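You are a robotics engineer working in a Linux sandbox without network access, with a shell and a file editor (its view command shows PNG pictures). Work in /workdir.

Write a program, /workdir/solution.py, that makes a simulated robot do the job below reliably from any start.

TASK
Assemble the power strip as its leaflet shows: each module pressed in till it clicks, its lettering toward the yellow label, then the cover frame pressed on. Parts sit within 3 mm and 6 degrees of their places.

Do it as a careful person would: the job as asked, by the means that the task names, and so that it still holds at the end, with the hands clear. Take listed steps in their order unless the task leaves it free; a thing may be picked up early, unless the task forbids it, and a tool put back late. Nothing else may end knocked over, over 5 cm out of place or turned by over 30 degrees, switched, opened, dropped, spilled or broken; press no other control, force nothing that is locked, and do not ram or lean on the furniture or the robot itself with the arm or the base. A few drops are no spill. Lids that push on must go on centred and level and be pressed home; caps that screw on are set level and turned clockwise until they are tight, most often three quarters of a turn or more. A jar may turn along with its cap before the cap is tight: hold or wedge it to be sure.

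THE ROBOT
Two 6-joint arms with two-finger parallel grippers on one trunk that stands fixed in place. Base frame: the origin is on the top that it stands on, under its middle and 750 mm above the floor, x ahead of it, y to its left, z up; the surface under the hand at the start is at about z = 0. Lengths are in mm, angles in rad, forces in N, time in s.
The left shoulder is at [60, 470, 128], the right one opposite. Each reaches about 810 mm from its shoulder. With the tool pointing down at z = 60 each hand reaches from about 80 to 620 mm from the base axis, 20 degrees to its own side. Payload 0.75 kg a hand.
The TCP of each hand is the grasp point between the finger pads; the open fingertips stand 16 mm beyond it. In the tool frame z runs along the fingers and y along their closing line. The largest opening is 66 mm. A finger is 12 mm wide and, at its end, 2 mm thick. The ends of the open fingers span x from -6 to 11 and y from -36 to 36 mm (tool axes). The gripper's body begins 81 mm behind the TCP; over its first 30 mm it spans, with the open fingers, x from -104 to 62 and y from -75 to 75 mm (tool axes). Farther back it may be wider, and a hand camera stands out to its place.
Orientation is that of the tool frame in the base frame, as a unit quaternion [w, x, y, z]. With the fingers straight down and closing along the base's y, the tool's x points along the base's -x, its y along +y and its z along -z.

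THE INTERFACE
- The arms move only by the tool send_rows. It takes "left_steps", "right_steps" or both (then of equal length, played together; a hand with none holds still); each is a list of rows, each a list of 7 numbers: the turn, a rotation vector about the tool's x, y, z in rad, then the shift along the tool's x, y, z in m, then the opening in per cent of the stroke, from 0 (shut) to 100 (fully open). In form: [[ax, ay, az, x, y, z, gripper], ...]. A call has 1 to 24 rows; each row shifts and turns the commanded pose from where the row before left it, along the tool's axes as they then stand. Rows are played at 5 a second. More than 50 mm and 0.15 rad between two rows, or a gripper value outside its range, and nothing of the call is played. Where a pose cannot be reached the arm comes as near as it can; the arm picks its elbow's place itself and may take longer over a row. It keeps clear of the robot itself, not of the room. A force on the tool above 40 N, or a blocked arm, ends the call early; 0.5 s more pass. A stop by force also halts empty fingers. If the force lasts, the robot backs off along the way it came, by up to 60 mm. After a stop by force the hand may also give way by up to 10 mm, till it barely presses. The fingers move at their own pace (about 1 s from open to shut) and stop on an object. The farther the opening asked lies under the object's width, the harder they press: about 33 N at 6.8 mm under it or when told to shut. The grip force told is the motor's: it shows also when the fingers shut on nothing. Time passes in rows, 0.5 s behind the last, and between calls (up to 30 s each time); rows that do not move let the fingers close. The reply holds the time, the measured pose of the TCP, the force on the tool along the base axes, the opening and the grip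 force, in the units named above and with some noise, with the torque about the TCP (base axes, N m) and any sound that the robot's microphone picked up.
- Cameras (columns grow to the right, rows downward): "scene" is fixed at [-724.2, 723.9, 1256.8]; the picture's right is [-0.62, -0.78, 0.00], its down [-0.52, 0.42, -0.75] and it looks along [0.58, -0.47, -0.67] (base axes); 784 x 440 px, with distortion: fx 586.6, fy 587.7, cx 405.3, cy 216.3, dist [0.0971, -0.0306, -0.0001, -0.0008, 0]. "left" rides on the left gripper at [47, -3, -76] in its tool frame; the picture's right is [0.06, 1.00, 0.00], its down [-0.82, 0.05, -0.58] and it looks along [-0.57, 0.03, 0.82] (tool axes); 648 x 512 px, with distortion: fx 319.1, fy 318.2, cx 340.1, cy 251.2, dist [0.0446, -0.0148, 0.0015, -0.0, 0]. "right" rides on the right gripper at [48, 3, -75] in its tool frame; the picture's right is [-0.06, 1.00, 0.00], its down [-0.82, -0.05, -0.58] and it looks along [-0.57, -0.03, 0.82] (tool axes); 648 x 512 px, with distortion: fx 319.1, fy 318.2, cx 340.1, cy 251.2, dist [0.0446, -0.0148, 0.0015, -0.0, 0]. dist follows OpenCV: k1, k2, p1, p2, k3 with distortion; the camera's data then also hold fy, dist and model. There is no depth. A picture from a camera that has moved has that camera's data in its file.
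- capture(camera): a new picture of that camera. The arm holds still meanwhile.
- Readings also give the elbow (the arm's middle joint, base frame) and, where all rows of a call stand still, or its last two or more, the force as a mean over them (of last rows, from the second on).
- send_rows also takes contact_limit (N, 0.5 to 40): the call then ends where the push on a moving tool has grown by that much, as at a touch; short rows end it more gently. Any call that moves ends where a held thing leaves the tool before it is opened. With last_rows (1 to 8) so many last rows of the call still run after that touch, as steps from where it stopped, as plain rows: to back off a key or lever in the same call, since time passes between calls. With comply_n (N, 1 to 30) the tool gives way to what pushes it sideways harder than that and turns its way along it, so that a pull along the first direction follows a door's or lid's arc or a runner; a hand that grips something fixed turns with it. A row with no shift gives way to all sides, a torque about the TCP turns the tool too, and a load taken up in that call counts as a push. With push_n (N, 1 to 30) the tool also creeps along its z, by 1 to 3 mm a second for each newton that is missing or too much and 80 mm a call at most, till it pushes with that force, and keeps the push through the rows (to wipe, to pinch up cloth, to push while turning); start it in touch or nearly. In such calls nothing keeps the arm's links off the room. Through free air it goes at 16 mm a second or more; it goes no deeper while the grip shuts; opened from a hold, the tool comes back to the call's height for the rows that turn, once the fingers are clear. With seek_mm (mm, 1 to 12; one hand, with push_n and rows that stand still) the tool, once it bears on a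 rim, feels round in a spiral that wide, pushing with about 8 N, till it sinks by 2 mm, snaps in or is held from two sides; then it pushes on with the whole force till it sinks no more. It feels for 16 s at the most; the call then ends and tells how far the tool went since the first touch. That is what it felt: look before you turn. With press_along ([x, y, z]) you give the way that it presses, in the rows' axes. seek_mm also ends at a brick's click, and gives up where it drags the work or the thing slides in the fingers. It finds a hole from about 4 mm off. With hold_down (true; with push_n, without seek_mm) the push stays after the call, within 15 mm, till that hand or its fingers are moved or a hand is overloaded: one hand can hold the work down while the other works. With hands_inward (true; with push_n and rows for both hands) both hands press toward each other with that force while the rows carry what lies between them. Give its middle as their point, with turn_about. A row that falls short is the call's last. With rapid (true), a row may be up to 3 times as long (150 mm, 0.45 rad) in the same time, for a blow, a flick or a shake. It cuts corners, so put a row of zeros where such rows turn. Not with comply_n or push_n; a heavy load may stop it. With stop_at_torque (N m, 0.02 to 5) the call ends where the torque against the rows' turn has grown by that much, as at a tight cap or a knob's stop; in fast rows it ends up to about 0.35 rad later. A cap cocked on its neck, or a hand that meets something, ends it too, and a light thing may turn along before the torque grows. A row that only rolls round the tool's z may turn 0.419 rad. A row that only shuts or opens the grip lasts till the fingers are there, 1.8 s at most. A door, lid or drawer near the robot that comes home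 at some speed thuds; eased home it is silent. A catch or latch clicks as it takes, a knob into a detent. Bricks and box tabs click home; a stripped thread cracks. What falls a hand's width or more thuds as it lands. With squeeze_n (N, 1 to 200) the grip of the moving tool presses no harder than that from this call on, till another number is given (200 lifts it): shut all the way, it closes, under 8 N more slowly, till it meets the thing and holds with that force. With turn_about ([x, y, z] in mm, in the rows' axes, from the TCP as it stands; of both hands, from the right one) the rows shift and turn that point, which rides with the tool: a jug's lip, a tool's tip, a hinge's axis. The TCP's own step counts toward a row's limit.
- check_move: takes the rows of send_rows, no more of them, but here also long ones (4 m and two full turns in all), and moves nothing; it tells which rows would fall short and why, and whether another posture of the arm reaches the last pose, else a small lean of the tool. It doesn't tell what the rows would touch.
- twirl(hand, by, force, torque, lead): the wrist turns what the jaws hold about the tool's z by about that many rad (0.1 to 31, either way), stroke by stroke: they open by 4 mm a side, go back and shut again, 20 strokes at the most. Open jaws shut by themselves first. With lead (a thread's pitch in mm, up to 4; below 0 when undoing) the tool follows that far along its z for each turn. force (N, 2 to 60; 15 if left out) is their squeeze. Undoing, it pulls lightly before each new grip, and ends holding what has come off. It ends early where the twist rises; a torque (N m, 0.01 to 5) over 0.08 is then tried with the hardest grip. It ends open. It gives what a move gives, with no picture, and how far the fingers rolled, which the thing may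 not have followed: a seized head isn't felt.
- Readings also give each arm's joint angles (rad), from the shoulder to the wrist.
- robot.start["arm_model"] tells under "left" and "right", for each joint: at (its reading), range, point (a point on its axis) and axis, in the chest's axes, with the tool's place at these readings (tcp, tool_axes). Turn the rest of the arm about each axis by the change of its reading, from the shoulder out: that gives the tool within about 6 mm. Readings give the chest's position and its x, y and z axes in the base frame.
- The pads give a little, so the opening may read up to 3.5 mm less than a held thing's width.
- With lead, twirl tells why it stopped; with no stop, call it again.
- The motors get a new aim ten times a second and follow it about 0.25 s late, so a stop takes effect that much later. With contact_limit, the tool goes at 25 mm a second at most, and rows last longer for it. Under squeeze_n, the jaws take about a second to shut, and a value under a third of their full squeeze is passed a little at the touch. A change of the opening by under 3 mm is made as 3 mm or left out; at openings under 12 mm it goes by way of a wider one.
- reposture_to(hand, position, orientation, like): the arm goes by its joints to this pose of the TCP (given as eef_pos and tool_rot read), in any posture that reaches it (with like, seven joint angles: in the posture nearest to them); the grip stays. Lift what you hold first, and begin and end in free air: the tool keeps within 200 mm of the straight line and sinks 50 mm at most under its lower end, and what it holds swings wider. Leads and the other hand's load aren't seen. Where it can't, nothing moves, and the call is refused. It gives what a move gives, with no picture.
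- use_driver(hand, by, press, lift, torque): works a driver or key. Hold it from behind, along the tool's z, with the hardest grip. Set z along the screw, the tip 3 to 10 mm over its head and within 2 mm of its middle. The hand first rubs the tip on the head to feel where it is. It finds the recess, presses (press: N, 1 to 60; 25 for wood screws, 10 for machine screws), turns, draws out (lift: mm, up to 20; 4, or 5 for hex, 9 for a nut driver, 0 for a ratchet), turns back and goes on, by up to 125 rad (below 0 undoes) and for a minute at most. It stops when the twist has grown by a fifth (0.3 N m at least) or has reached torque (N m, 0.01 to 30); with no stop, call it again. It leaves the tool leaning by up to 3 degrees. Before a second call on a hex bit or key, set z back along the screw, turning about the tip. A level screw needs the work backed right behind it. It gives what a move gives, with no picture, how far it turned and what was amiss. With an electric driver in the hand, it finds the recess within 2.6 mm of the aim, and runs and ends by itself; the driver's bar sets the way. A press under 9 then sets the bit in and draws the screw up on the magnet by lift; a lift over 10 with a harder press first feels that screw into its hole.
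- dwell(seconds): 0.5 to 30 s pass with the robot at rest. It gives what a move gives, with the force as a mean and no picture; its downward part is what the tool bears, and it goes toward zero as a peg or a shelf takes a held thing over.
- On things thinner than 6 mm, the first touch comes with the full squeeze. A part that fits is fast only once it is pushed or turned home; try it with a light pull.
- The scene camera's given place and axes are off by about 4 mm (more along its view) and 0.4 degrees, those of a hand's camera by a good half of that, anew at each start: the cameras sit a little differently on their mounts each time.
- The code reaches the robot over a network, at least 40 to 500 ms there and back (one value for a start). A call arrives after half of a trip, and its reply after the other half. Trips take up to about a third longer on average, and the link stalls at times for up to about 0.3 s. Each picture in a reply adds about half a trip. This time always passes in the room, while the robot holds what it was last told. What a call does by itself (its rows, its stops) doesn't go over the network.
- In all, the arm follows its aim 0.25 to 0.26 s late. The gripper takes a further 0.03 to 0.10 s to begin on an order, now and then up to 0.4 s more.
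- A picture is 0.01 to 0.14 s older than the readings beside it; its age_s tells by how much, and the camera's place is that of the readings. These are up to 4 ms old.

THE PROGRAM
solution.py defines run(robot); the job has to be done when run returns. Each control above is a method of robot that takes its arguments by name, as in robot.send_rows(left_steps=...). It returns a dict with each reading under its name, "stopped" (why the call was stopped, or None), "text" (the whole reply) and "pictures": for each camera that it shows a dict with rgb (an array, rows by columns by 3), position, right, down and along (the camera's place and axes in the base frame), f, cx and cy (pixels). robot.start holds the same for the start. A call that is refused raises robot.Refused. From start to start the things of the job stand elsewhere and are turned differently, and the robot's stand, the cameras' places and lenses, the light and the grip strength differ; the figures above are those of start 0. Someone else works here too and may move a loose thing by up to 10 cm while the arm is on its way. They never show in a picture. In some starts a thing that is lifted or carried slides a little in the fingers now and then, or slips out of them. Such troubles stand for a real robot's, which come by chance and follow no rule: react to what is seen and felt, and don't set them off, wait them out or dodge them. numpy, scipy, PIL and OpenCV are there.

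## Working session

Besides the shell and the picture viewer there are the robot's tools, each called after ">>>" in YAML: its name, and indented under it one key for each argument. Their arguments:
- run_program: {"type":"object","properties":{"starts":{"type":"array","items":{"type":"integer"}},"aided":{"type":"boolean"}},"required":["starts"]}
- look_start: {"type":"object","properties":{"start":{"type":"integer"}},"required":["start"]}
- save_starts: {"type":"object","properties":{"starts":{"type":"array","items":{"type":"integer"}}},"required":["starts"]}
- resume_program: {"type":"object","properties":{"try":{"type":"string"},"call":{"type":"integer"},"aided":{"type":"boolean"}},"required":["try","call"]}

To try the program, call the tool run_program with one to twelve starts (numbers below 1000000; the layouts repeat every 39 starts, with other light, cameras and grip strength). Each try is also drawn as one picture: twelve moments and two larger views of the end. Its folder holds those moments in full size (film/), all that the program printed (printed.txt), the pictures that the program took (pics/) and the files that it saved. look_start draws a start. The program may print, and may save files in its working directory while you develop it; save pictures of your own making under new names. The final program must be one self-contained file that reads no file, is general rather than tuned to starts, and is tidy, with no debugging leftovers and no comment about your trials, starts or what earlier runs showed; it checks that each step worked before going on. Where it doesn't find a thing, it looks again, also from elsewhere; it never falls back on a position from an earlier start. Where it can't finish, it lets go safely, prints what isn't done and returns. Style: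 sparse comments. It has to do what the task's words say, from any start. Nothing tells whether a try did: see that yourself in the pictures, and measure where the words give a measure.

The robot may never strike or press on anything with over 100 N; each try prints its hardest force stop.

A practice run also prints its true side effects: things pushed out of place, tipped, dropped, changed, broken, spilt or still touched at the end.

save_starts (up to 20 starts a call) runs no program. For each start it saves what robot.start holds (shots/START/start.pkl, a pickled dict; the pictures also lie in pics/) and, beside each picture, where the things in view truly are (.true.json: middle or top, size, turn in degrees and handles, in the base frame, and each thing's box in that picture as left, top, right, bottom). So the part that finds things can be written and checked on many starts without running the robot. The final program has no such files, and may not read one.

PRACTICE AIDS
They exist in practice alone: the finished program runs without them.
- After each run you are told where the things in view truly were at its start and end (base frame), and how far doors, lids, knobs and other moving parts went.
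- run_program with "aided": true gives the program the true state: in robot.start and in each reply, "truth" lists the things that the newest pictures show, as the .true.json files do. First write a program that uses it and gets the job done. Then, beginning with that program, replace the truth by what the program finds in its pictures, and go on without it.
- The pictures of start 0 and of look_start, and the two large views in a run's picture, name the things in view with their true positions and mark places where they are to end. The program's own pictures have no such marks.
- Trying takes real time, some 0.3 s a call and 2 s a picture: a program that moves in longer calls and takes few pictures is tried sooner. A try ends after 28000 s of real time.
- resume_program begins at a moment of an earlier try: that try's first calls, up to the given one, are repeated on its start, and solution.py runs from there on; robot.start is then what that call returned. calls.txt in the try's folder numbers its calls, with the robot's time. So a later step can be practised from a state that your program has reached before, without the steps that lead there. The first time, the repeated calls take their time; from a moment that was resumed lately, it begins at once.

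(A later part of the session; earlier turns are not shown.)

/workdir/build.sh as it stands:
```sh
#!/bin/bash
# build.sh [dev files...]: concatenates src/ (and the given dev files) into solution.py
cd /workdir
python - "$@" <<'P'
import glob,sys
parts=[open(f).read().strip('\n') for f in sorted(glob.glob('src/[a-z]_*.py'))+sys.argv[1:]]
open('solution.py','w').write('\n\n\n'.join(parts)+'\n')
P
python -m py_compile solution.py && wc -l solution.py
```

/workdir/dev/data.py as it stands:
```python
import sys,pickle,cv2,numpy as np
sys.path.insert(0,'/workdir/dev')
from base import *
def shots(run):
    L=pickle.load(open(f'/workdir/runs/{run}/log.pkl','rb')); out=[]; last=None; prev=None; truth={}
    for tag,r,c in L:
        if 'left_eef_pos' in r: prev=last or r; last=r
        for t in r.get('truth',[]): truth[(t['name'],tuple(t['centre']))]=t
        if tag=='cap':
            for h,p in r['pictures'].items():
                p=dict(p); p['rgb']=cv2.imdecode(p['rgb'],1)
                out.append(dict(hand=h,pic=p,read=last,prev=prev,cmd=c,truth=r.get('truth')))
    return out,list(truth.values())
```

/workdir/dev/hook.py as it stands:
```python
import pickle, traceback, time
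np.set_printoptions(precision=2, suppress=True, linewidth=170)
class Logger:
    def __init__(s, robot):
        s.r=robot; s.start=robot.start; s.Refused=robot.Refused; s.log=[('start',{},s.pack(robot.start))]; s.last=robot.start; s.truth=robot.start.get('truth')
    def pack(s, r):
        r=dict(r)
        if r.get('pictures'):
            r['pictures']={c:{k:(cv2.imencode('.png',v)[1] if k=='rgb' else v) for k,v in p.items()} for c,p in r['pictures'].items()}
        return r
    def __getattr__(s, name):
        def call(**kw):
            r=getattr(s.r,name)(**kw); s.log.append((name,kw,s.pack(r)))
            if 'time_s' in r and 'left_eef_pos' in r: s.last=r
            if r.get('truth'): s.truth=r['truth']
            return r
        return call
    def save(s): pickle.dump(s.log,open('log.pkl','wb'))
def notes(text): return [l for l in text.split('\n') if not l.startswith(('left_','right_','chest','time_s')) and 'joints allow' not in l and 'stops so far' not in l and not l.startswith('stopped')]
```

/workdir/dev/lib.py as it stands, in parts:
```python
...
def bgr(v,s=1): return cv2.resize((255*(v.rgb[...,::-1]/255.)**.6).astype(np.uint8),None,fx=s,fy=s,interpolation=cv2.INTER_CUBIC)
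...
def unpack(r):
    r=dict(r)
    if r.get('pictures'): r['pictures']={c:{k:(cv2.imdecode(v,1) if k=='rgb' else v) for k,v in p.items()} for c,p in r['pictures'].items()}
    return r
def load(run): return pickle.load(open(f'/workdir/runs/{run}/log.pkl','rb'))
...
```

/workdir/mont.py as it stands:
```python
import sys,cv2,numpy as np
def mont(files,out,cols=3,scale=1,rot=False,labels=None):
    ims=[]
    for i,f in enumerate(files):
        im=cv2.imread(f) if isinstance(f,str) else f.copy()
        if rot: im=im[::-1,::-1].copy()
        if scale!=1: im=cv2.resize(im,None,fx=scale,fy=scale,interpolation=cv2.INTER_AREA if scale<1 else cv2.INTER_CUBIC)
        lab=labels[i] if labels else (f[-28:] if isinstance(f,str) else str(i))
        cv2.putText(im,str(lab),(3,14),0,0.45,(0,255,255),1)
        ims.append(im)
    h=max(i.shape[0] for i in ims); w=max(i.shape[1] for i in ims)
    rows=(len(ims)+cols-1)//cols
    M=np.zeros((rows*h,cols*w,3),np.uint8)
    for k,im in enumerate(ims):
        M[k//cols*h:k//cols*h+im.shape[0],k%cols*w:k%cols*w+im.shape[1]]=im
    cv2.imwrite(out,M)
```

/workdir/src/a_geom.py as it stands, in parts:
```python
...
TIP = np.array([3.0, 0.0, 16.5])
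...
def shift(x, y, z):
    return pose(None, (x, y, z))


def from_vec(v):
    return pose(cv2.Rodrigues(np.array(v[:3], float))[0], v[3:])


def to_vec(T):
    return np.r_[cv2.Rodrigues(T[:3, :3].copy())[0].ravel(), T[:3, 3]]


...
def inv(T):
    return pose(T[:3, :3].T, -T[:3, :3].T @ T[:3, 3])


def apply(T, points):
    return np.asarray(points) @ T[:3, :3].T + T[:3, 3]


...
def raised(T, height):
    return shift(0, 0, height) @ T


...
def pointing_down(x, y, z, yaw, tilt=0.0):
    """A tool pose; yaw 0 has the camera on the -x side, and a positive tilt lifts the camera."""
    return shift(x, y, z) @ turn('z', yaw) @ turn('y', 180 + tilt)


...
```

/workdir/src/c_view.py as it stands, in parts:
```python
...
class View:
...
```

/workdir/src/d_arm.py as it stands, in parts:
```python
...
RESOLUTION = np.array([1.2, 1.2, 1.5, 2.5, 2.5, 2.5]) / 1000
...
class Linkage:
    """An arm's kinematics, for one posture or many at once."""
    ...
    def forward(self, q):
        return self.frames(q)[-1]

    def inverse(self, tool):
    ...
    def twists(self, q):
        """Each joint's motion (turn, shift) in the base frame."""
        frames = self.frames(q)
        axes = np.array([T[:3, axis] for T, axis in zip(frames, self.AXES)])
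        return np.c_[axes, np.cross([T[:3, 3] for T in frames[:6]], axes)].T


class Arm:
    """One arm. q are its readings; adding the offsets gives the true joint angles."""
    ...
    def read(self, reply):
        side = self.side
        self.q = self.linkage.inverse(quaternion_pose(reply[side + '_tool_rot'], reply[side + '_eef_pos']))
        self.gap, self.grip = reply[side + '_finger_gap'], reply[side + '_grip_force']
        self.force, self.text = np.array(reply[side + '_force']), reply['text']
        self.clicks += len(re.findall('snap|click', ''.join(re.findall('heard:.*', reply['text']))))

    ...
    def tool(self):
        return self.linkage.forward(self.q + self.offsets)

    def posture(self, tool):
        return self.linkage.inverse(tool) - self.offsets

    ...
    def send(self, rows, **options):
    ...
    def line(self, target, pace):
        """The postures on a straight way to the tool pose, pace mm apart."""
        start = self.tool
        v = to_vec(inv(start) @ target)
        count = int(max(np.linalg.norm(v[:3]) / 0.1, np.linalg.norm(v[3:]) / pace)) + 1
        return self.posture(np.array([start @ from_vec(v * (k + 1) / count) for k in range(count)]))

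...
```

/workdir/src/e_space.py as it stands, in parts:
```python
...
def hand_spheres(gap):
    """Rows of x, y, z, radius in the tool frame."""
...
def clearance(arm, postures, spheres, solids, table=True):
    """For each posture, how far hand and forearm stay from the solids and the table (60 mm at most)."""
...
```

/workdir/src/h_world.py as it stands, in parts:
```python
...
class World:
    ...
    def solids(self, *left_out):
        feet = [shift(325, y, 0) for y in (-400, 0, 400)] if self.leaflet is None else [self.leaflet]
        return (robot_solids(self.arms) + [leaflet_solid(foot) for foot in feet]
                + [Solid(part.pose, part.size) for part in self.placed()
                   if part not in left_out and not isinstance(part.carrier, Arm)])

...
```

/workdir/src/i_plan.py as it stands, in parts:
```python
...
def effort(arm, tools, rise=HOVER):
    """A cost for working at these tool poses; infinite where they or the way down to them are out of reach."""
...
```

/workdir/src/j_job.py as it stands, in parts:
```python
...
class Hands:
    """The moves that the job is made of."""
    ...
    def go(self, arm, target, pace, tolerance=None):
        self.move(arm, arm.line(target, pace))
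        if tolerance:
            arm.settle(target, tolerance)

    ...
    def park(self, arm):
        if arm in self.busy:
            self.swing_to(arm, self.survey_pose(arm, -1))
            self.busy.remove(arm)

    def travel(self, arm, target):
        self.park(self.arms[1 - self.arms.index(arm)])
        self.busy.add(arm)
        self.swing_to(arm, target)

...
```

View /workdir/v/id.png

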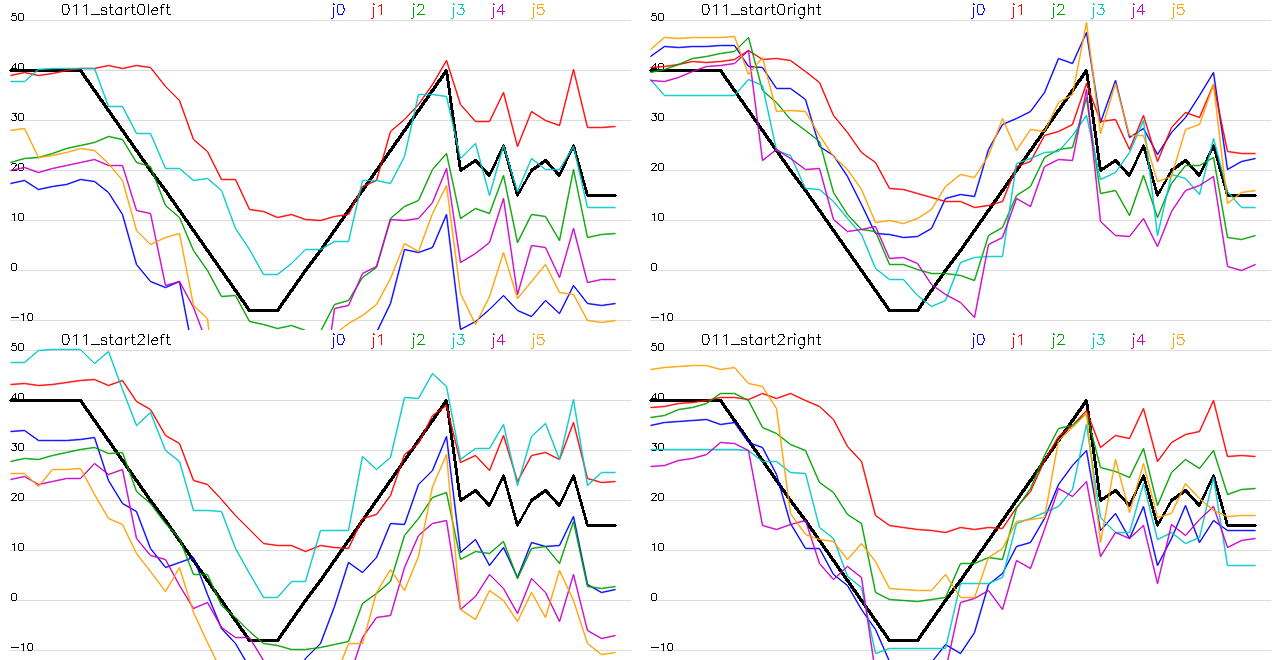

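```bash
cd /workdir && cat > dev/t27.py <<'E'
exec(open('/workdir/dev/lib.py').read())
S=np.array([.5,1,1,.6,.6,.6])*np.array([1,1,-1,1,1,1])/1000
for run in ['011_start0','011_start2']:
  R=pickle.load(open(f'/workdir/runs/{run}/R.pkl','rb'))
  for side,(x,y) in (('left',(250,250)),('right',(200,-50))):
    lk=Linkage([60,470 if side=='left' else -470,128]); q0=lk.inverse(pointing_down(x,y,130,0)); T0=lk.forward(q0)
    D=[r for r in R if r[0]==side]
    E=np.array([to_vec(inv(T0)@lk.forward(q0+(r[4]-r[3])*S))*[1000,1000,1000,1,1,1] for r in D]); J=np.array([(r[4]-r[3])*S*1000 for r in D]); tags=np.array([r[1] for r in D])
    for tag,sl in (('down',slice(5,None)),('up',slice(5,None)),('dither',slice(None)),('fast',slice(None))):
        print(run[-1],side[0],tag.ljust(6),'cart std',E[tags==tag][sl].std(0).round(1),'joint std',J[tags==tag][sl].std(0).round(1),'mean',(J[tags==tag][sl].mean(0)-J[(tags=='dither')|(tags=='fast')].mean(0)).round())
print(np.c_[E,J][:32].round(1)); print({str(r[6]) for r in R})
E
python3 dev/t27.py
```

```text
0 l down   cart std [1.3 2.2 2.9 0.5 0.3 0.2] joint std [2.5 1.5 1.4 2.2 1.4 5.6] mean [ 2.  9. -6.  7. -1.  4.]
0 l up     cart std [1.5 2.  1.3 0.5 0.5 0.2] joint std [1.3 1.6 1.8 2.1 1.6 1.1] mean [ -1. -10.   8.  -1.  -1.  -0.]
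0 l dither cart std [1.4 2.  2.  0.4 0.2 0.6] joint std [1.7 1.7 1.4 1.5 2.1 2.6] mean [-0. -1. -0.  0.  0. -0.]
0 l fast   cart std [1.2 0.8 2.6 0.5 0.6 0.4] joint std [1.3 2.5 2.8 1.1 1.  1.8] mean [ 0.  1.  0. -0. -0.  0.]
0 r down   cart std [2.1 1.8 1.2 0.4 0.5 0.4] joint std [1.  0.9 2.3 1.3 2.2 0.8] mean [  2.  16. -14.   3.  10.   6.]
0 r up     cart std [1.7 2.9 2.2 0.6 0.4 0.5] joint std [1.2 2.3 2.  2.8 1.9 3.1] mean [ -0. -11.   3.  -3.   1.  -1.]
0 r dither cart std [2.  2.6 1.8 0.8 0.4 0.6] joint std [2.  1.6 1.2 2.9 1.2 2.9] mean [-0. -2.  2.  0. -2.  1.]
0 r fast   cart std [1.3 1.5 1.7 0.8 0.6 0.8] joint std [2.1 1.4 3.4 1.3 2.4 3.4] mean [ 0.  2. -2. -0.  2. -1.]
2 l down   cart std [2.5 1.8 2.2 0.3 0.3 0.4] joint std [1.4 2.  1.4 1.3 2.  1.9] mean [  3.  11. -11.   2.   8.   6.]
2 l up     cart std [1.8 1.3 2.3 0.4 0.2 0.2] joint std [0.9 1.6 1.8 2.1 1.5 3.2] mean [ 0. -9.  6. -1. -2.  1.]
2 l dither cart std [1.1 0.7 2.3 0.2 0.1 0.4] joint std [0.8 0.7 1.2 0.8 2.  2. ] mean [-0. -1.  0. -1.  0. -0.]
2 l fast   cart std [1.2 1.4 2.1 0.5 0.2 0.3] joint std [0.8 0.9 1.2 1.6 1.5 2.8] mean [ 0.  1. -0.  1. -0.  0.]
2 r down   cart std [2.3 2.9 2.6 0.4 0.5 0.6] joint std [0.8 2.6 3.3 2.8 3.2 3.2] mean [ 2. 13. -6.  4.  3.  4.]
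2 r up     cart std [2.1 1.9 1.7 0.5 0.6 0.7] joint std [0.6 1.  3.  2.1 1.7 2.2] mean [ -2. -14.   7.  -2.  -4.  -3.]
2 r dither cart std [2.1 1.3 2.8 0.2 0.4 0.6] joint std [0.5 1.2 1.  1.4 1.1 2.9] mean [-0. -1.  0.  1. -1.  0.]
2 r fast   cart std [1.9 2.5 1.2 0.4 0.3 0.7] joint std [1.5 1.6 0.8 2.  1.3 2. ] mean [ 0.  1. -0. -1.  1. -0.]
[[ -3.8  -7.4   4.8  -2.4  -0.1   0.3  -2.5  -1.5   3.5  -6.   -8.    3.6]
 [ -3.8  -7.4   4.8  -2.3   0.    0.3  -2.2  -1.3   3.2  -6.   -7.9   3.9]
 [ -3.8  -7.4   4.9  -2.3   0.2   0.2  -2.1  -0.7   2.   -6.   -7.2   4.1]
 [ -3.8  -7.4   4.9  -2.3   0.3   0.2  -2.1  -0.4   1.5  -6.   -7.    4.1]
 [ -3.8  -7.4   4.9  -2.3   0.4   0.1  -2.   -0.2   0.7  -6.   -6.6   4.2]
 [ -3.8  -7.4   4.9  -2.6   0.6  -0.2  -2.5   0.6  -1.4  -6.   -5.2   3.7]
 [ -2.3  -4.4   5.8  -1.4   1.6   0.4  -0.3   4.5  -5.2  -3.6  -2.8   6.3]
 [ -0.7  -1.5   6.7  -1.1   2.1   1.2  -0.2   8.1  -8.   -1.2  -1.3   6.8]
 [ -1.1  -0.6   7.6  -0.6   3.3   3.9   1.2  13.2  -6.6  -0.2  -7.9   8.8]
 [  0.4   2.4   8.5  -0.5   3.7   4.6   0.5  16.3  -9.3   2.2  -5.9   8.5]
 [  6.    5.4   1.4  -1.5   3.2   6.3  -2.3  21.4 -11.    3.3  -2.9  -1.6]
 [  7.6   8.3   2.4  -1.3   3.4   6.5  -2.9  23.8 -14.    5.6  -0.   -1.8]
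 [ 11.2   5.3   1.3  -1.2   3.4   8.5  -0.8  26.8 -11.6   1.5  -2.8   0.1]
 [ 10.8   6.2   4.2  -1.4   3.7   8.6  -1.4  28.  -13.4   2.6  -2.4   2.2]
 [ 14.4   5.2   3.1  -1.1   2.9   8.1  -0.6  26.8 -13.1   0.4   1.6   2.5]
 [ 14.    6.1   8.1  -1.2   3.3   7.9  -1.   27.8 -15.3   1.5   2.7   6.8]
 [  9.6  -1.    7.1  -2.    2.2   7.6  -0.9  20.8  -5.6  -4.   -6.5   7.1]
 [  9.1   2.    8.   -2.1   2.7   7.9  -2.1  22.9  -8.   -1.   -5.7   6.1]
 [  9.1   2.    8.   -2.1   2.6   7.7  -2.2  22.4  -8.   -1.   -5.2   6.1]
 [  9.1   2.    8.   -2.1   2.5   7.6  -2.3  22.1  -7.7  -1.   -5.1   6. ]
 [  7.6  -1.    7.1  -3.2   1.5   6.7  -4.3  17.9  -4.2  -3.4  -6.9   3.6]
 [  6.   -4.    6.1  -3.5   0.7   5.8  -4.4  13.5  -0.5  -5.8  -8.4   3. ]
 [  4.4   1.1   5.1  -3.6   0.3   3.7  -7.3  10.5  -3.3  -0.4  -2.7  -2.1]
 [  2.9  -1.9   2.2  -3.8  -0.5   2.9  -7.3   6.1   0.7  -2.8  -4.6  -4.5]
 [  1.4  -4.9   1.2  -2.9  -0.7   2.1  -4.5   2.4   3.4  -5.2  -6.1  -2.1]
 [ -2.1  -7.9   0.3  -3.5  -1.1   1.6  -5.3  -1.7   7.9  -7.  -10.8  -3.5]
 [ -5.8  -4.9   1.4  -2.8   0.1  -0.1  -4.6  -1.4   1.7  -2.9  -7.3  -2.6]
 [ -9.3  -7.9   0.5  -4.    0.4  -0.6  -6.2  -2.3   1.6  -4.7 -10.6  -4.7]
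 [ -6.8  -8.8  -2.5  -4.3   0.6  -0.3  -5.9  -0.1  -0.9  -6.3  -8.4  -7. ]
 [ -4.5  -9.7   2.6  -3.9   0.5  -0.3  -4.5   0.8  -2.2  -7.9  -5.8  -0.1]
 [ -6.  -10.6   1.7  -3.9   0.3  -0.1  -4.5  -1.1   1.2  -8.4  -9.2  -1. ]
 [ -7.8  -5.6   2.9  -3.1   0.3  -0.2  -5.1  -2.1   2.7  -2.9  -9.8  -1.6]]
{'[]'}
```

```bash
cd /workdir && sed -n 63,66p runs/010_start0/calls.txt && cat > dev/ex8.py <<'E'

def run(robot):
    a=Arm.__new__(Arm); a.robot=robot=Logger(robot); a.side='right'; a.linkage=Linkage([60,-470,128]); a.offsets=np.zeros(6); a.opening=0; a.clicks=0; a.read(robot.start)
    C=a.tool; q0=a.q.copy(); T0=a.tool; out=[]
    def step(d,n=2):
        nonlocal C
        N=shift(*d)@C; r=a.send([to_vec(inv(C)@N)*[1,1,1,.001,.001,.001]]+[np.zeros(6)]*n); C=N
        out.append(' '.join(str(x) for x in ('c',(C-T0)[:3,3].round(1),'m',(a.tool-T0)[:3,3].round(1),'F',np.array(robot.last['right_mean force']).round(1),'T',robot.last['right_wrist_torque'],'e',((a.linkage.inverse(C)-a.q)*1000).round().astype(int),notes(a.text),r and r[:20])))
        return r or a.clicks
    for k in range(30):
        if step((0,0,-1.5)): break
    open('out.txt','w').write('\n'.join(out))
E
./build.sh dev/hook.py dev/ex8.py
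```

```text
63 153.4 s send_rows
64 155.3 s send_rows
65 157.3 s send_rows
66 159.5 s send_rows
1590 solution.py
```

>>> resume_program:
  try: "010_start0"
  call: 64
  aided: true

```text
start 0: the program ran to its end; ended at 178 s after 15 calls; force stops 1, the hardest at 46 N; side effects: none; picture: runs/012_start0/film.png
truly, at the start (base frame, mm): strip housing middle [139.0, -113.0, 15.0], turned -5.0 degrees; white socket module middle [237.0, 94.0, 13.0], turned 100.0 degrees; white socket module middle [245.0, -213.0, 13.0], turned -148.0 degrees; orange charger module middle [358.0, -285.0, 13.0], turned -88.0 degrees; white socket module middle [146.0, 132.0, 13.0], turned -102.0 degrees; blue data module middle [432.0, -206.0, 11.0], turned 90.0 degrees; blue data module middle [149.0, -3.0, 11.0], turned 10.0 degrees; cover frame middle [346.0, -51.0, 6.0], turned -99.0 degrees; power strip leaflet middle [529.0, 83.0, 133.0], turned -86.0 degrees
truly, at the end (base frame, mm): strip housing middle [139.0, -113.0, 15.0], turned -5.0 degrees; white socket module middle [237.0, 94.0, 13.0], turned 100.0 degrees; white socket module middle [46.0, -105.0, 34.0], turned -5.0 degrees; orange charger module middle [358.0, -285.0, 13.0], turned -88.0 degrees; white socket module middle [146.0, 132.0, 13.0], turned -102.0 degrees; blue data module middle [432.0, -206.0, 11.0], turned 90.0 degrees; blue data module middle [149.0, -3.0, 11.0], turned 10.0 degrees; cover frame middle [346.0, -51.0, 6.0], turned -99.0 degrees; tea towel middle [446.0, 465.0, 3.0], its own corners [[320.0, 565.0, 1.0], [319.0, 559.0, 3.0], [327.0, 560.0, 4.0], [330.0, 563.0, 7.0]], 26% lying open
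```

```bash
cd /workdir && cat runs/012_start0/out.txt
```

```text
c [ 0.   0.  -1.5] m [ 0.2  0.2 -1.7] F [-0.5  1.7  4.6] T [-0.31, -0.03, -0.06] e [ 1 -2  2  0 -2  1] [] None
c [ 0.  0. -3.] m [ 0.4  0.4 -3.2] F [0.1 1.7 4.7] T [-0.34, -0.01, -0.05] e [ 1 -1  1  0  0  1] [] None
c [ 0.   0.  -4.5] m [ 0.4  0.7 -3.5] F [-0.   0.1  7.3] T [-0.3, 0.02, 0.0] e [ 2  0  4 -2 -4  4] [] None
c [ 0.  0. -6.] m [ 0.2  1.9 -5.1] F [-0.4  1.8  7.5] T [-0.32, 0.02, -0.02] e [ 2 -2  6 -2  0  3] [] None
c [ 0.   0.  -7.5] m [ 0.2  2.2 -5.7] F [-0.1  1.4  9.1] T [-0.33, 0.07, -0.04] e [ 2  0  7 -2 -1  3] [] None
c [ 0.  0. -9.] m [ 0.2  2.3 -5.8] F [-0.2  1.4 11.4] T [-0.35, 0.02, -0.02] e [ 2  2  9 -2 -5  3] [] None
c [  0.    0.  -10.5] m [ 0.2  2.4 -6. ] F [-0.4  0.8 16.2] T [-0.37, 0.07, -0.02] e [ 2  6 10 -2 -7  3] [] None
c [  0.   0. -12.] m [ 0.2  2.4 -6.2] F [-0.3 -0.2 18.6] T [-0.38, 0.07, -0.05] e [ 2  9 10 -2 -9  3] [] None
c [  0.    0.  -13.5] m [-0.   2.5 -6.6] F [-0.2 -1.2 20.8] T [-0.38, 0.05, -0.01] e [  1  11  12  -2 -12   3] [] None
c [  0.   0. -15.] m [ 0.   2.6 -6.7] F [-0.4 -3.1 25.6] T [-0.43, 0.09, -0.01] e [  1  14  13  -2 -14   3] [] None
c [  0.    0.  -16.5] m [ 0.   2.7 -6.9] F [-0.4 -3.8 27.7] T [-0.45, 0.1, -0.01] e [  1  17  13  -2 -16   3] [] None
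c [  0.   0. -18.] m [ 0.   2.7 -7. ] F [-0.3 -5.1 29.6] T [-0.43, 0.08, 0.0] e [  1  20  15  -2 -21   3] [] None
c [  0.    0.  -19.5] m [ 0.   2.9 -7.2] F [-0.1 -7.6 33.2] T [-0.54, 0.11, -0.04] e [  1  23  16  -2 -22   3] [] None
c [  0.   0. -21.] m [ 0.   3.  -7.4] F [-0.2 -9.3 35.6] T [-0.48, 0.11, -0.06] e [  1  26  16  -2 -24   3] [] None
c [  0.    0.  -22.5] m [ 0.2  3.9 -6.6] F [-0.7 -9.5 39.6] T [0.1, -0.06, 0.03] e [  2  30  20  -4 -27   6] [] stopped in row 3 (ri
```

```bash
cd /workdir && cat > dev/ex8.py <<'E'

def run(robot):
    a=Arm.__new__(Arm); a.robot=robot=Logger(robot); a.side='right'; a.linkage=Linkage([60,-470,128]); a.offsets=np.zeros(6); a.opening=0; a.clicks=0; a.read(robot.start)
    C=a.tool; T0=a.tool; out=[]; K=np.array([250,330,320,60,120,20.])
    def step(N,n=2):
        nonlocal C
        r=a.send([to_vec(inv(C)@N)*[1,1,1,.001,.001,.001]]+[np.zeros(6)]*n); C=N
        out.append(' '.join(str(x) for x in ('c',(C-T0)[:3,3].round(1),'m',(a.tool-T0)[:3,3].round(1),'F',np.array(robot.last['right_mean force']).round(1),'T',robot.last['right_wrist_torque'],'e',((a.linkage.inverse(C)-a.q)*1000).round().astype(int),notes(a.text),r and r[:20])))
        return r or a.clicks
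    for k in range(3): step(raised(C,-2))
    for F in (12,16,20,23,26,29,32,34,36,36,37,37):
        tw=a.linkage.twists(a.q); J=(tw[3:]+np.cross(tw[:3].T,apply(a.tool,TIP)).T)/1000
        dq=-J.T@(np.array([0,0,F])-robot.last['right_mean force'])/K
        if step(a.linkage.forward(a.linkage.inverse(C)+dq)): break
    open('out.txt','w').write('\n'.join(out))
E
./build.sh dev/hook.py dev/ex8.py
```

```text
1593 solution.py
```

>>> resume_program:
  try: "010_start0"
  call: 64
  aided: true

```text
start 0: the program ran to its end; ended at 166 s after 7 calls; force stops 0; side effects: strip socket1 is still touched; picture: runs/013_start0/film.png
truly, at the start (base frame, mm): strip housing middle [139.0, -113.0, 15.0], turned -5.0 degrees; white socket module middle [237.0, 94.0, 13.0], turned 100.0 degrees; white socket module middle [245.0, -213.0, 13.0], turned -148.0 degrees; orange charger module middle [358.0, -285.0, 13.0], turned -88.0 degrees; white socket module middle [146.0, 132.0, 13.0], turned -102.0 degrees; blue data module middle [432.0, -206.0, 11.0], turned 90.0 degrees; blue data module middle [149.0, -3.0, 11.0], turned 10.0 degrees; cover frame middle [346.0, -51.0, 6.0], turned -99.0 degrees; power strip leaflet middle [529.0, 83.0, 133.0], turned -86.0 degrees
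truly, at the end (base frame, mm): strip housing middle [139.0, -113.0, 15.0], turned -5.0 degrees; white socket module middle [237.0, 94.0, 13.0], turned 100.0 degrees; white socket module middle [45.0, -106.0, 29.0], turned -5.0 degrees; orange charger module middle [358.0, -285.0, 13.0], turned -88.0 degrees; white socket module middle [146.0, 132.0, 13.0], turned -102.0 degrees; blue data module middle [432.0, -206.0, 11.0], turned 90.0 degrees; blue data module middle [149.0, -3.0, 11.0], turned 10.0 degrees; cover frame middle [346.0, -51.0, 6.0], turned -99.0 degrees; tea towel middle [446.0, 465.0, 3.0], its own corners [[320.0, 565.0, 1.0], [319.0, 559.0, 3.0], [327.0, 560.0, 4.0], [330.0, 563.0, 7.0]], 26% lying open
```

```bash
cd /workdir && cat runs/013_start0/out.txt
```

```text
c [ 0.  0. -2.] m [ 0.2  0.2 -2.6] F [-0.4  1.9  4.7] T [-0.31, -0.03, -0.05] e [ 1 -3  1  0 -1  1] [] None
c [ 0.  0. -4.] m [ 0.4  0.5 -3.5] F [-0.4  0.7  6.6] T [-0.3, 0.02, 0.03] e [ 2  0  3 -2 -2  3] [] None
c [ 0.  0. -6.] m [ 0.3  1.6 -4.8] F [-0.2  0.   6.8] T [-0.32, 0.0, -0.01] e [ 2 -1  7 -2 -3  3] [] None
c [-0.2 -1.9 -9.2] m [-0.3  1.6 -7. ] F [ 0.1 -2.6  8.1] T [0.32, 0.09, -0.02] e [ 1 -1  9 -1  1  0] [] None
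c [ -0.   -6.8 -14.8] m [-0.1  0.8 -8.1] F [-0.2  5.  15.9] T [-0.27, 0.1, -0.06] e [ 0  8 15  1  8 -3] [] None
c [ -0.2  -4.3 -15.4] m [-0.1  0.6 -8.5] F [ 0.2 -0.4 16.5] T [-0.05, 0.12, -0.06] e [ 0 10 13  1 -2 -2] [] None
c [  0.   -7.1 -19.4] m [ -0.2   0.5 -12. ] F [-0.1  5.6 15.2] T [-0.25, 0.16, -0.04] e [ 1  8 18 -2  2  0] ['heard: snap'] None
```

```bash
cd /workdir
cat > dev/ex7.py <<'E'
_f=Arm.follow; MODE=[0]
def follow(self,postures,rest=2,**options):
        path = np.vstack([self.q, postures])
        before, lag = self.q, self.lag
        aims = [before + lag]
        for previous, q in zip(path, path[1:]):
            step = np.where(abs(q - previous) > RESOLUTION / 2, q - previous, path[-1] - before)
            lag = np.where(abs(step) > RESOLUTION, np.sign(step) * HALF_SLACK, lag)
            aims.append(q + lag)
        poses, rows = self.linkage.forward(np.array(aims)), []
        for a, b in zip(poses, poses[1:]):
            v = to_vec(inv(a) @ b)
            parts = int(max(np.linalg.norm(v[:3]) / 0.148, np.linalg.norm(v[3:]) / 49)) + 1
            rows += [np.r_[v[:3], v[3:] @ from_vec(v * k / parts)[:3, :3] / 1000] / parts for k in range(parts)]
        stopped = self.send(rows + [np.zeros(6)] * rest, **options)
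        raw=aims[-1]-self.q; self.lag=np.clip(raw,-HALF_SLACK,HALF_SLACK); moved=abs(self.q-before)>2*RESOLUTION
        if MODE[0]==1: self.lag=np.where(moved,lag,self.lag)
        if MODE[0]==2: self.lag=np.where(moved,lag+np.clip(raw-lag,-.003,.003)*.5,self.lag)
        return stopped
Arm.follow=follow
def run(robot):
    global HALF_SLACK
    HALF_SLACK=np.array([1.5,11,7,2.5,2.5,2.5])/1000
    robot=Logger(robot); H=Hands(robot); R=[]; rng=np.random.default_rng(1)
    for a in H.arms:
        H.go(a, shift(min(300 - a.tool[0, 3], 0), 0, 0) @ a.tool, 40); H.park(a)
    for a in H.arms:
        for k in range(27):
            MODE[0]=k%3
            while True:
                T=pointing_down(rng.uniform(130,260),rng.uniform(-100,200)*a.sign,90,rng.uniform(-180,180),rng.choice([0,0,12,38]))
                if np.isfinite(effort(a,T[None],50)[0]) and clearance(a,a.posture(T),hand_spheres(66),H.world.solids())[0]>20: break
            try: H.travel(a,raised(T,48)@from_vec(rng.normal(size=6)*[.01,.01,.01,1.5,1.5,1]))
            except Failed: continue
            E=[]
            for h in (30,23,19,16,8):
                a.follow(a.line(raised(T,h),10 if h>8 else 3)); P=a.tool
                E.append(np.r_[to_vec(P@inv(raised(T,h)))[:3]*57.3,apply(P,TIP)-apply(raised(T,h),TIP)])
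            R.append((MODE[0],E))
    pickle.dump(R,open('R.pkl','wb'))
E
./build.sh dev/hook.py dev/ex7.py
```

```text
1619 solution.py
```

>>> run_program:
  starts: [0,2]
  aided: true

```text
start 0: the program ran to its end; ended at 738 s after 345 calls; force stops 0; side effects: none; picture: runs/014_start0/film.png
truly, at the start (base frame, mm): strip housing middle [139.0, -113.0, 15.0], turned -5.0 degrees; white socket module middle [237.0, 94.0, 13.0], turned 100.0 degrees; white socket module middle [245.0, -213.0, 13.0], turned -148.0 degrees; orange charger module middle [358.0, -285.0, 13.0], turned -88.0 degrees; white socket module middle [146.0, 132.0, 13.0], turned -102.0 degrees; blue data module middle [432.0, -206.0, 11.0], turned 90.0 degrees; blue data module middle [149.0, -3.0, 11.0], turned 10.0 degrees; cover frame middle [346.0, -51.0, 6.0], turned -99.0 degrees; power strip leaflet middle [529.0, 83.0, 133.0], turned -86.0 degrees
truly, at the end (base frame, mm): strip housing middle [139.0, -113.0, 15.0], turned -5.0 degrees; white socket module middle [237.0, 94.0, 13.0], turned 100.0 degrees; white socket module middle [245.0, -213.0, 13.0], turned -148.0 degrees; orange charger module middle [358.0, -285.0, 13.0], turned -88.0 degrees; white socket module middle [146.0, 132.0, 13.0], turned -102.0 degrees; blue data module middle [432.0, -206.0, 11.0], turned 90.0 degrees; blue data module middle [149.0, -3.0, 11.0], turned 10.0 degrees; cover frame middle [346.0, -51.0, 6.0], turned -99.0 degrees; power strip leaflet middle [529.0, 83.0, 133.0], turned -86.0 degrees; tea towel middle [446.0, 465.0, 3.0], its own corners [[320.0, 565.0, 1.0], [319.0, 559.0, 3.0], [327.0, 560.0, 4.0], [330.0, 563.0, 7.0]], 26% lying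 open

start 2: the program ran to its end; ended at 737 s after 345 calls; force stops 0; side effects: none; picture: runs/014_start2/film.png
truly, at the start (base frame, mm): strip housing middle [108.0, -3.0, 15.0], turned 82.0 degrees; white socket module middle [198.0, -34.0, 13.0], turned 97.0 degrees; white socket module middle [274.0, -119.0, 13.0], turned 146.0 degrees; orange charger module middle [445.0, -364.0, 13.0], turned 29.0 degrees; white socket module middle [198.0, 172.0, 13.0], turned 109.0 degrees; blue data module middle [132.0, -337.0, 11.0], turned -175.0 degrees; blue data module middle [240.0, 104.0, 11.0], turned -106.0 degrees; cover frame middle [377.0, -24.0, 6.0], turned -94.0 degrees; power strip leaflet middle [529.0, 100.0, 133.0], turned -90.0 degrees; tea towel middle [446.0, 465.0, 3.0], its own corners [[320.0, 565.0, 1.0], [319.0, 559.0, 3.0], [327.0, 560.0, 4.0], [330.0, 563.0, 7.0]], 26% lying open
truly, at the end (base frame, mm): strip housing middle [108.0, -3.0, 15.0], turned 82.0 degrees; white socket module middle [198.0, -34.0, 13.0], turned 97.0 degrees; white socket module middle [274.0, -119.0, 13.0], turned 146.0 degrees; orange charger module middle [445.0, -364.0, 13.0], turned 29.0 degrees; white socket module middle [198.0, 172.0, 13.0], turned 109.0 degrees; blue data module middle [132.0, -337.0, 11.0], turned -175.0 degrees; blue data module middle [240.0, 104.0, 11.0], turned -106.0 degrees; cover frame middle [377.0, -24.0, 6.0], turned -94.0 degrees; power strip leaflet middle [529.0, 100.0, 133.0], turned -90.0 degrees; tea towel middle [446.0, 465.0, 3.0], its own corners [[320.0, 565.0, 1.0], [319.0, 559.0, 3.0], [327.0, 560.0, 4.0], [330.0, 563.0, 7.0]], 26% lying open
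```

```bash
cd /workdir && python3 - <<'E'
import pickle,numpy as np
np.set_printoptions(precision=2,suppress=True)
R=sum((pickle.load(open(f'runs/014_start{s}/R.pkl','rb')) for s in (0,2)),[])
for m in range(3):
    E=np.array([e for k,e in R if k==m]); l=np.linalg.norm(E[...,3:5],axis=2)
    print(m,len(E),'lat rms',np.sqrt((l**2).mean(0)),'max',l.max(0),'yaw',E[...,2].std(0),'z',E[...,5].mean(0),E[...,5].std(0))
E
```

```text
0 36 lat rms [1.45 1.1  0.98 0.98 1.32] max [3.11 2.87 1.86 2.27 2.6 ] yaw [0.22 0.19 0.17 0.18 0.19] z [-0.01 -1.36 -1.44 -1.33 -1.82] [1.18 1.58 1.16 0.96 1.13]
1 36 lat rms [1.5  1.   0.92 0.99 1.01] max [4.46 2.68 2.1  2.35 2.5 ] yaw [0.22 0.2  0.22 0.2  0.19] z [-0.79  0.21 -0.31 -0.04  0.31] [3.3  1.25 1.18 1.7  1.43]
2 36 lat rms [1.24 0.71 0.68 0.77 0.76] max [3.18 1.39 1.94 1.57 1.58] yaw [0.2  0.14 0.13 0.15 0.14] z [-0.41  0.3   0.09 -0.38  0.09] [1.24 1.2  0.76 1.25 0.59]
```

```bash
cd /workdir && f(){ grep -v "unsettled\|r {} None \['stops\|l {} None \['stops" $1 | sed 's/np.float64//; s/(the readings.*measured one//' | cut -c1-170; }; f runs/010_start4/out.txt | sed -n '/#252 PRESSED/,/#319/p' | head -22; f runs/010_start2/out.txt | sed -n '/#274 PRESSED/,/#293/p'; f runs/010_start0/out.txt | sed -n '/PICK cover/,$p' | head -20; python3 - <<'E'
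exec(open('/workdir/dev/lib.py').read())
import os
def pic(run,i):
    L=load(run); r=unpack(L[i][2]); return bgr(View(list(r['pictures'].values())[0]))
def caps(run): return [i for i,(n,_,_) in enumerate(load(run)) if n=='capture']
a=[i for i in caps('010_start4') if 264<i<286]; b=caps('010_start2')[-2:]; c=caps('010_start0')
print(a,b,c[-12:])
mont([pic('010_start4',i) for i in a[:4]]+[pic('010_start2',i) for i in b],'v/a.png',3,.7)
E
```

```text
#252 PRESSED (False, (4.4020381806442686))
#252 PICK blue right [319. 179.  10.] tilt 38.0 faced True
   #255 see b0.96
   #260 see b0.96
   #266 hold True [-0.2 -1.4  0.1 -0.1 -1.6 -1.4] gap 40.8 rel [ 104.5  -38.1  104.2 -195.4   98.8   33.8] ('bl', 317, 178, 49, 69, 89)
#266 INSERT blue 5 tilt 53.0
   #269 hold True [ 0.4  0.3 -0.5  0.   0.6  0.2] gap 40.8 rel [  0.2   0.4  -0.9 106.    1.1  64.9] ('bl', 268, -135, 77, -81, 2)
   #269 see h0.65 c0.81
   #276 hold True [ 0.2  0.   0.   0.2 -0.1  0.4] gap 40.8 rel [ -0.    0.2  -0.3 104.    2.7  33.2] ('bl', 270, -132, 45, -81, 2)
   #276 see c0.77
#276 TROUBLE the housing part is not where it was
#278 FIND housing
   #281 see c0.87
   #281 search 1 missing []
#281 INSERT blue 5 tilt 53.0
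   #283 hold False [0. 0. 0. 0. 0. 0.] gap 65.8 rel [  0.1  -0.    0.2 104.   -1.4  62.4] ('bl', 270, -132, 39, -81, 0)
#283 TROUBLE the blue part has slipped
#285 FIND blue
   #288 see h0.52 c0.92
   #288 search 1 missing ['blue']
   #291 see h0.51 c0.92
   #291 see h0.54 c0.79
#274 PRESSED (True, (-0.5038690189785342))
#274 PICK cover right [378. -23.   6.] tilt 0.0 faced False
   #278 see c0.76
   #285 see c0.70
   #291 hold True [-0.2  0.3 -0.2 -0.1 -0.1 -4.6] gap 57.1 rel [  -0.3    0.8 -176.3   14.2 -266.9   28.5] ('co', 375, -25, 44, -94, 0)
#291 INSERT cover None tilt 1.0
   #292 r {} stopped in row 24 (right hand): the held thing left the tool; the commanded pose is now the measured one ['stopped in row 24 (right hand): the held thing lef
#292 TROUBLE the right arm stopped: stopped in row 24 (right hand): the held thing left the tool; the commanded pose is now the measured one
#293 FIND cover
#311 PICK cover right [349. -50.   6.] tilt 0.0 faced False
   #314 see c0.75
   #321 see c0.71
   #328 hold True [ 0.6 -0.  -0.1 -0.7 -0.1  0.6] gap 57.1 rel [ -0.1  -0.7 -94.9 202.3  76.9  35.4] ('co', 346, -52, 50, -99, 0)
#328 INSERT cover None tilt 0.0
   #330 hold True [-0.2  0.2 -0.  -0.   0.1 -0.1] gap 57.1 rel [ 0.4 -0.3  0.1 -1.6 -0.2 72.9] ('co', 138, -114, 88, -4, 0)
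   #330 see 
#330 TROUBLE the housing part is not where it was
#331 FIND housing
   #334 see 
   #334 search 1 missing []
#334 INSERT cover None tilt 0.0
   #336 hold False [0. 0. 0. 0. 0. 0.] gap 66.1 rel [ 0.9  0.2  0.   0.3  0.2 73.6] ('co', 139, -116, 44, -5, 18)
#336 TROUBLE the cover part has slipped
#337 FIND cover
#337 TROUBLE there is no place to look from
#337 FIND cover
#337 TROUBLE there is no place to look from
#337 FIND cover
#337 TROUBLE there is no place to look from
[266, 269, 276, 281, 283] [285, 291] [277, 283, 286, 292, 299, 302, 314, 321, 328, 330, 334, 336]
```

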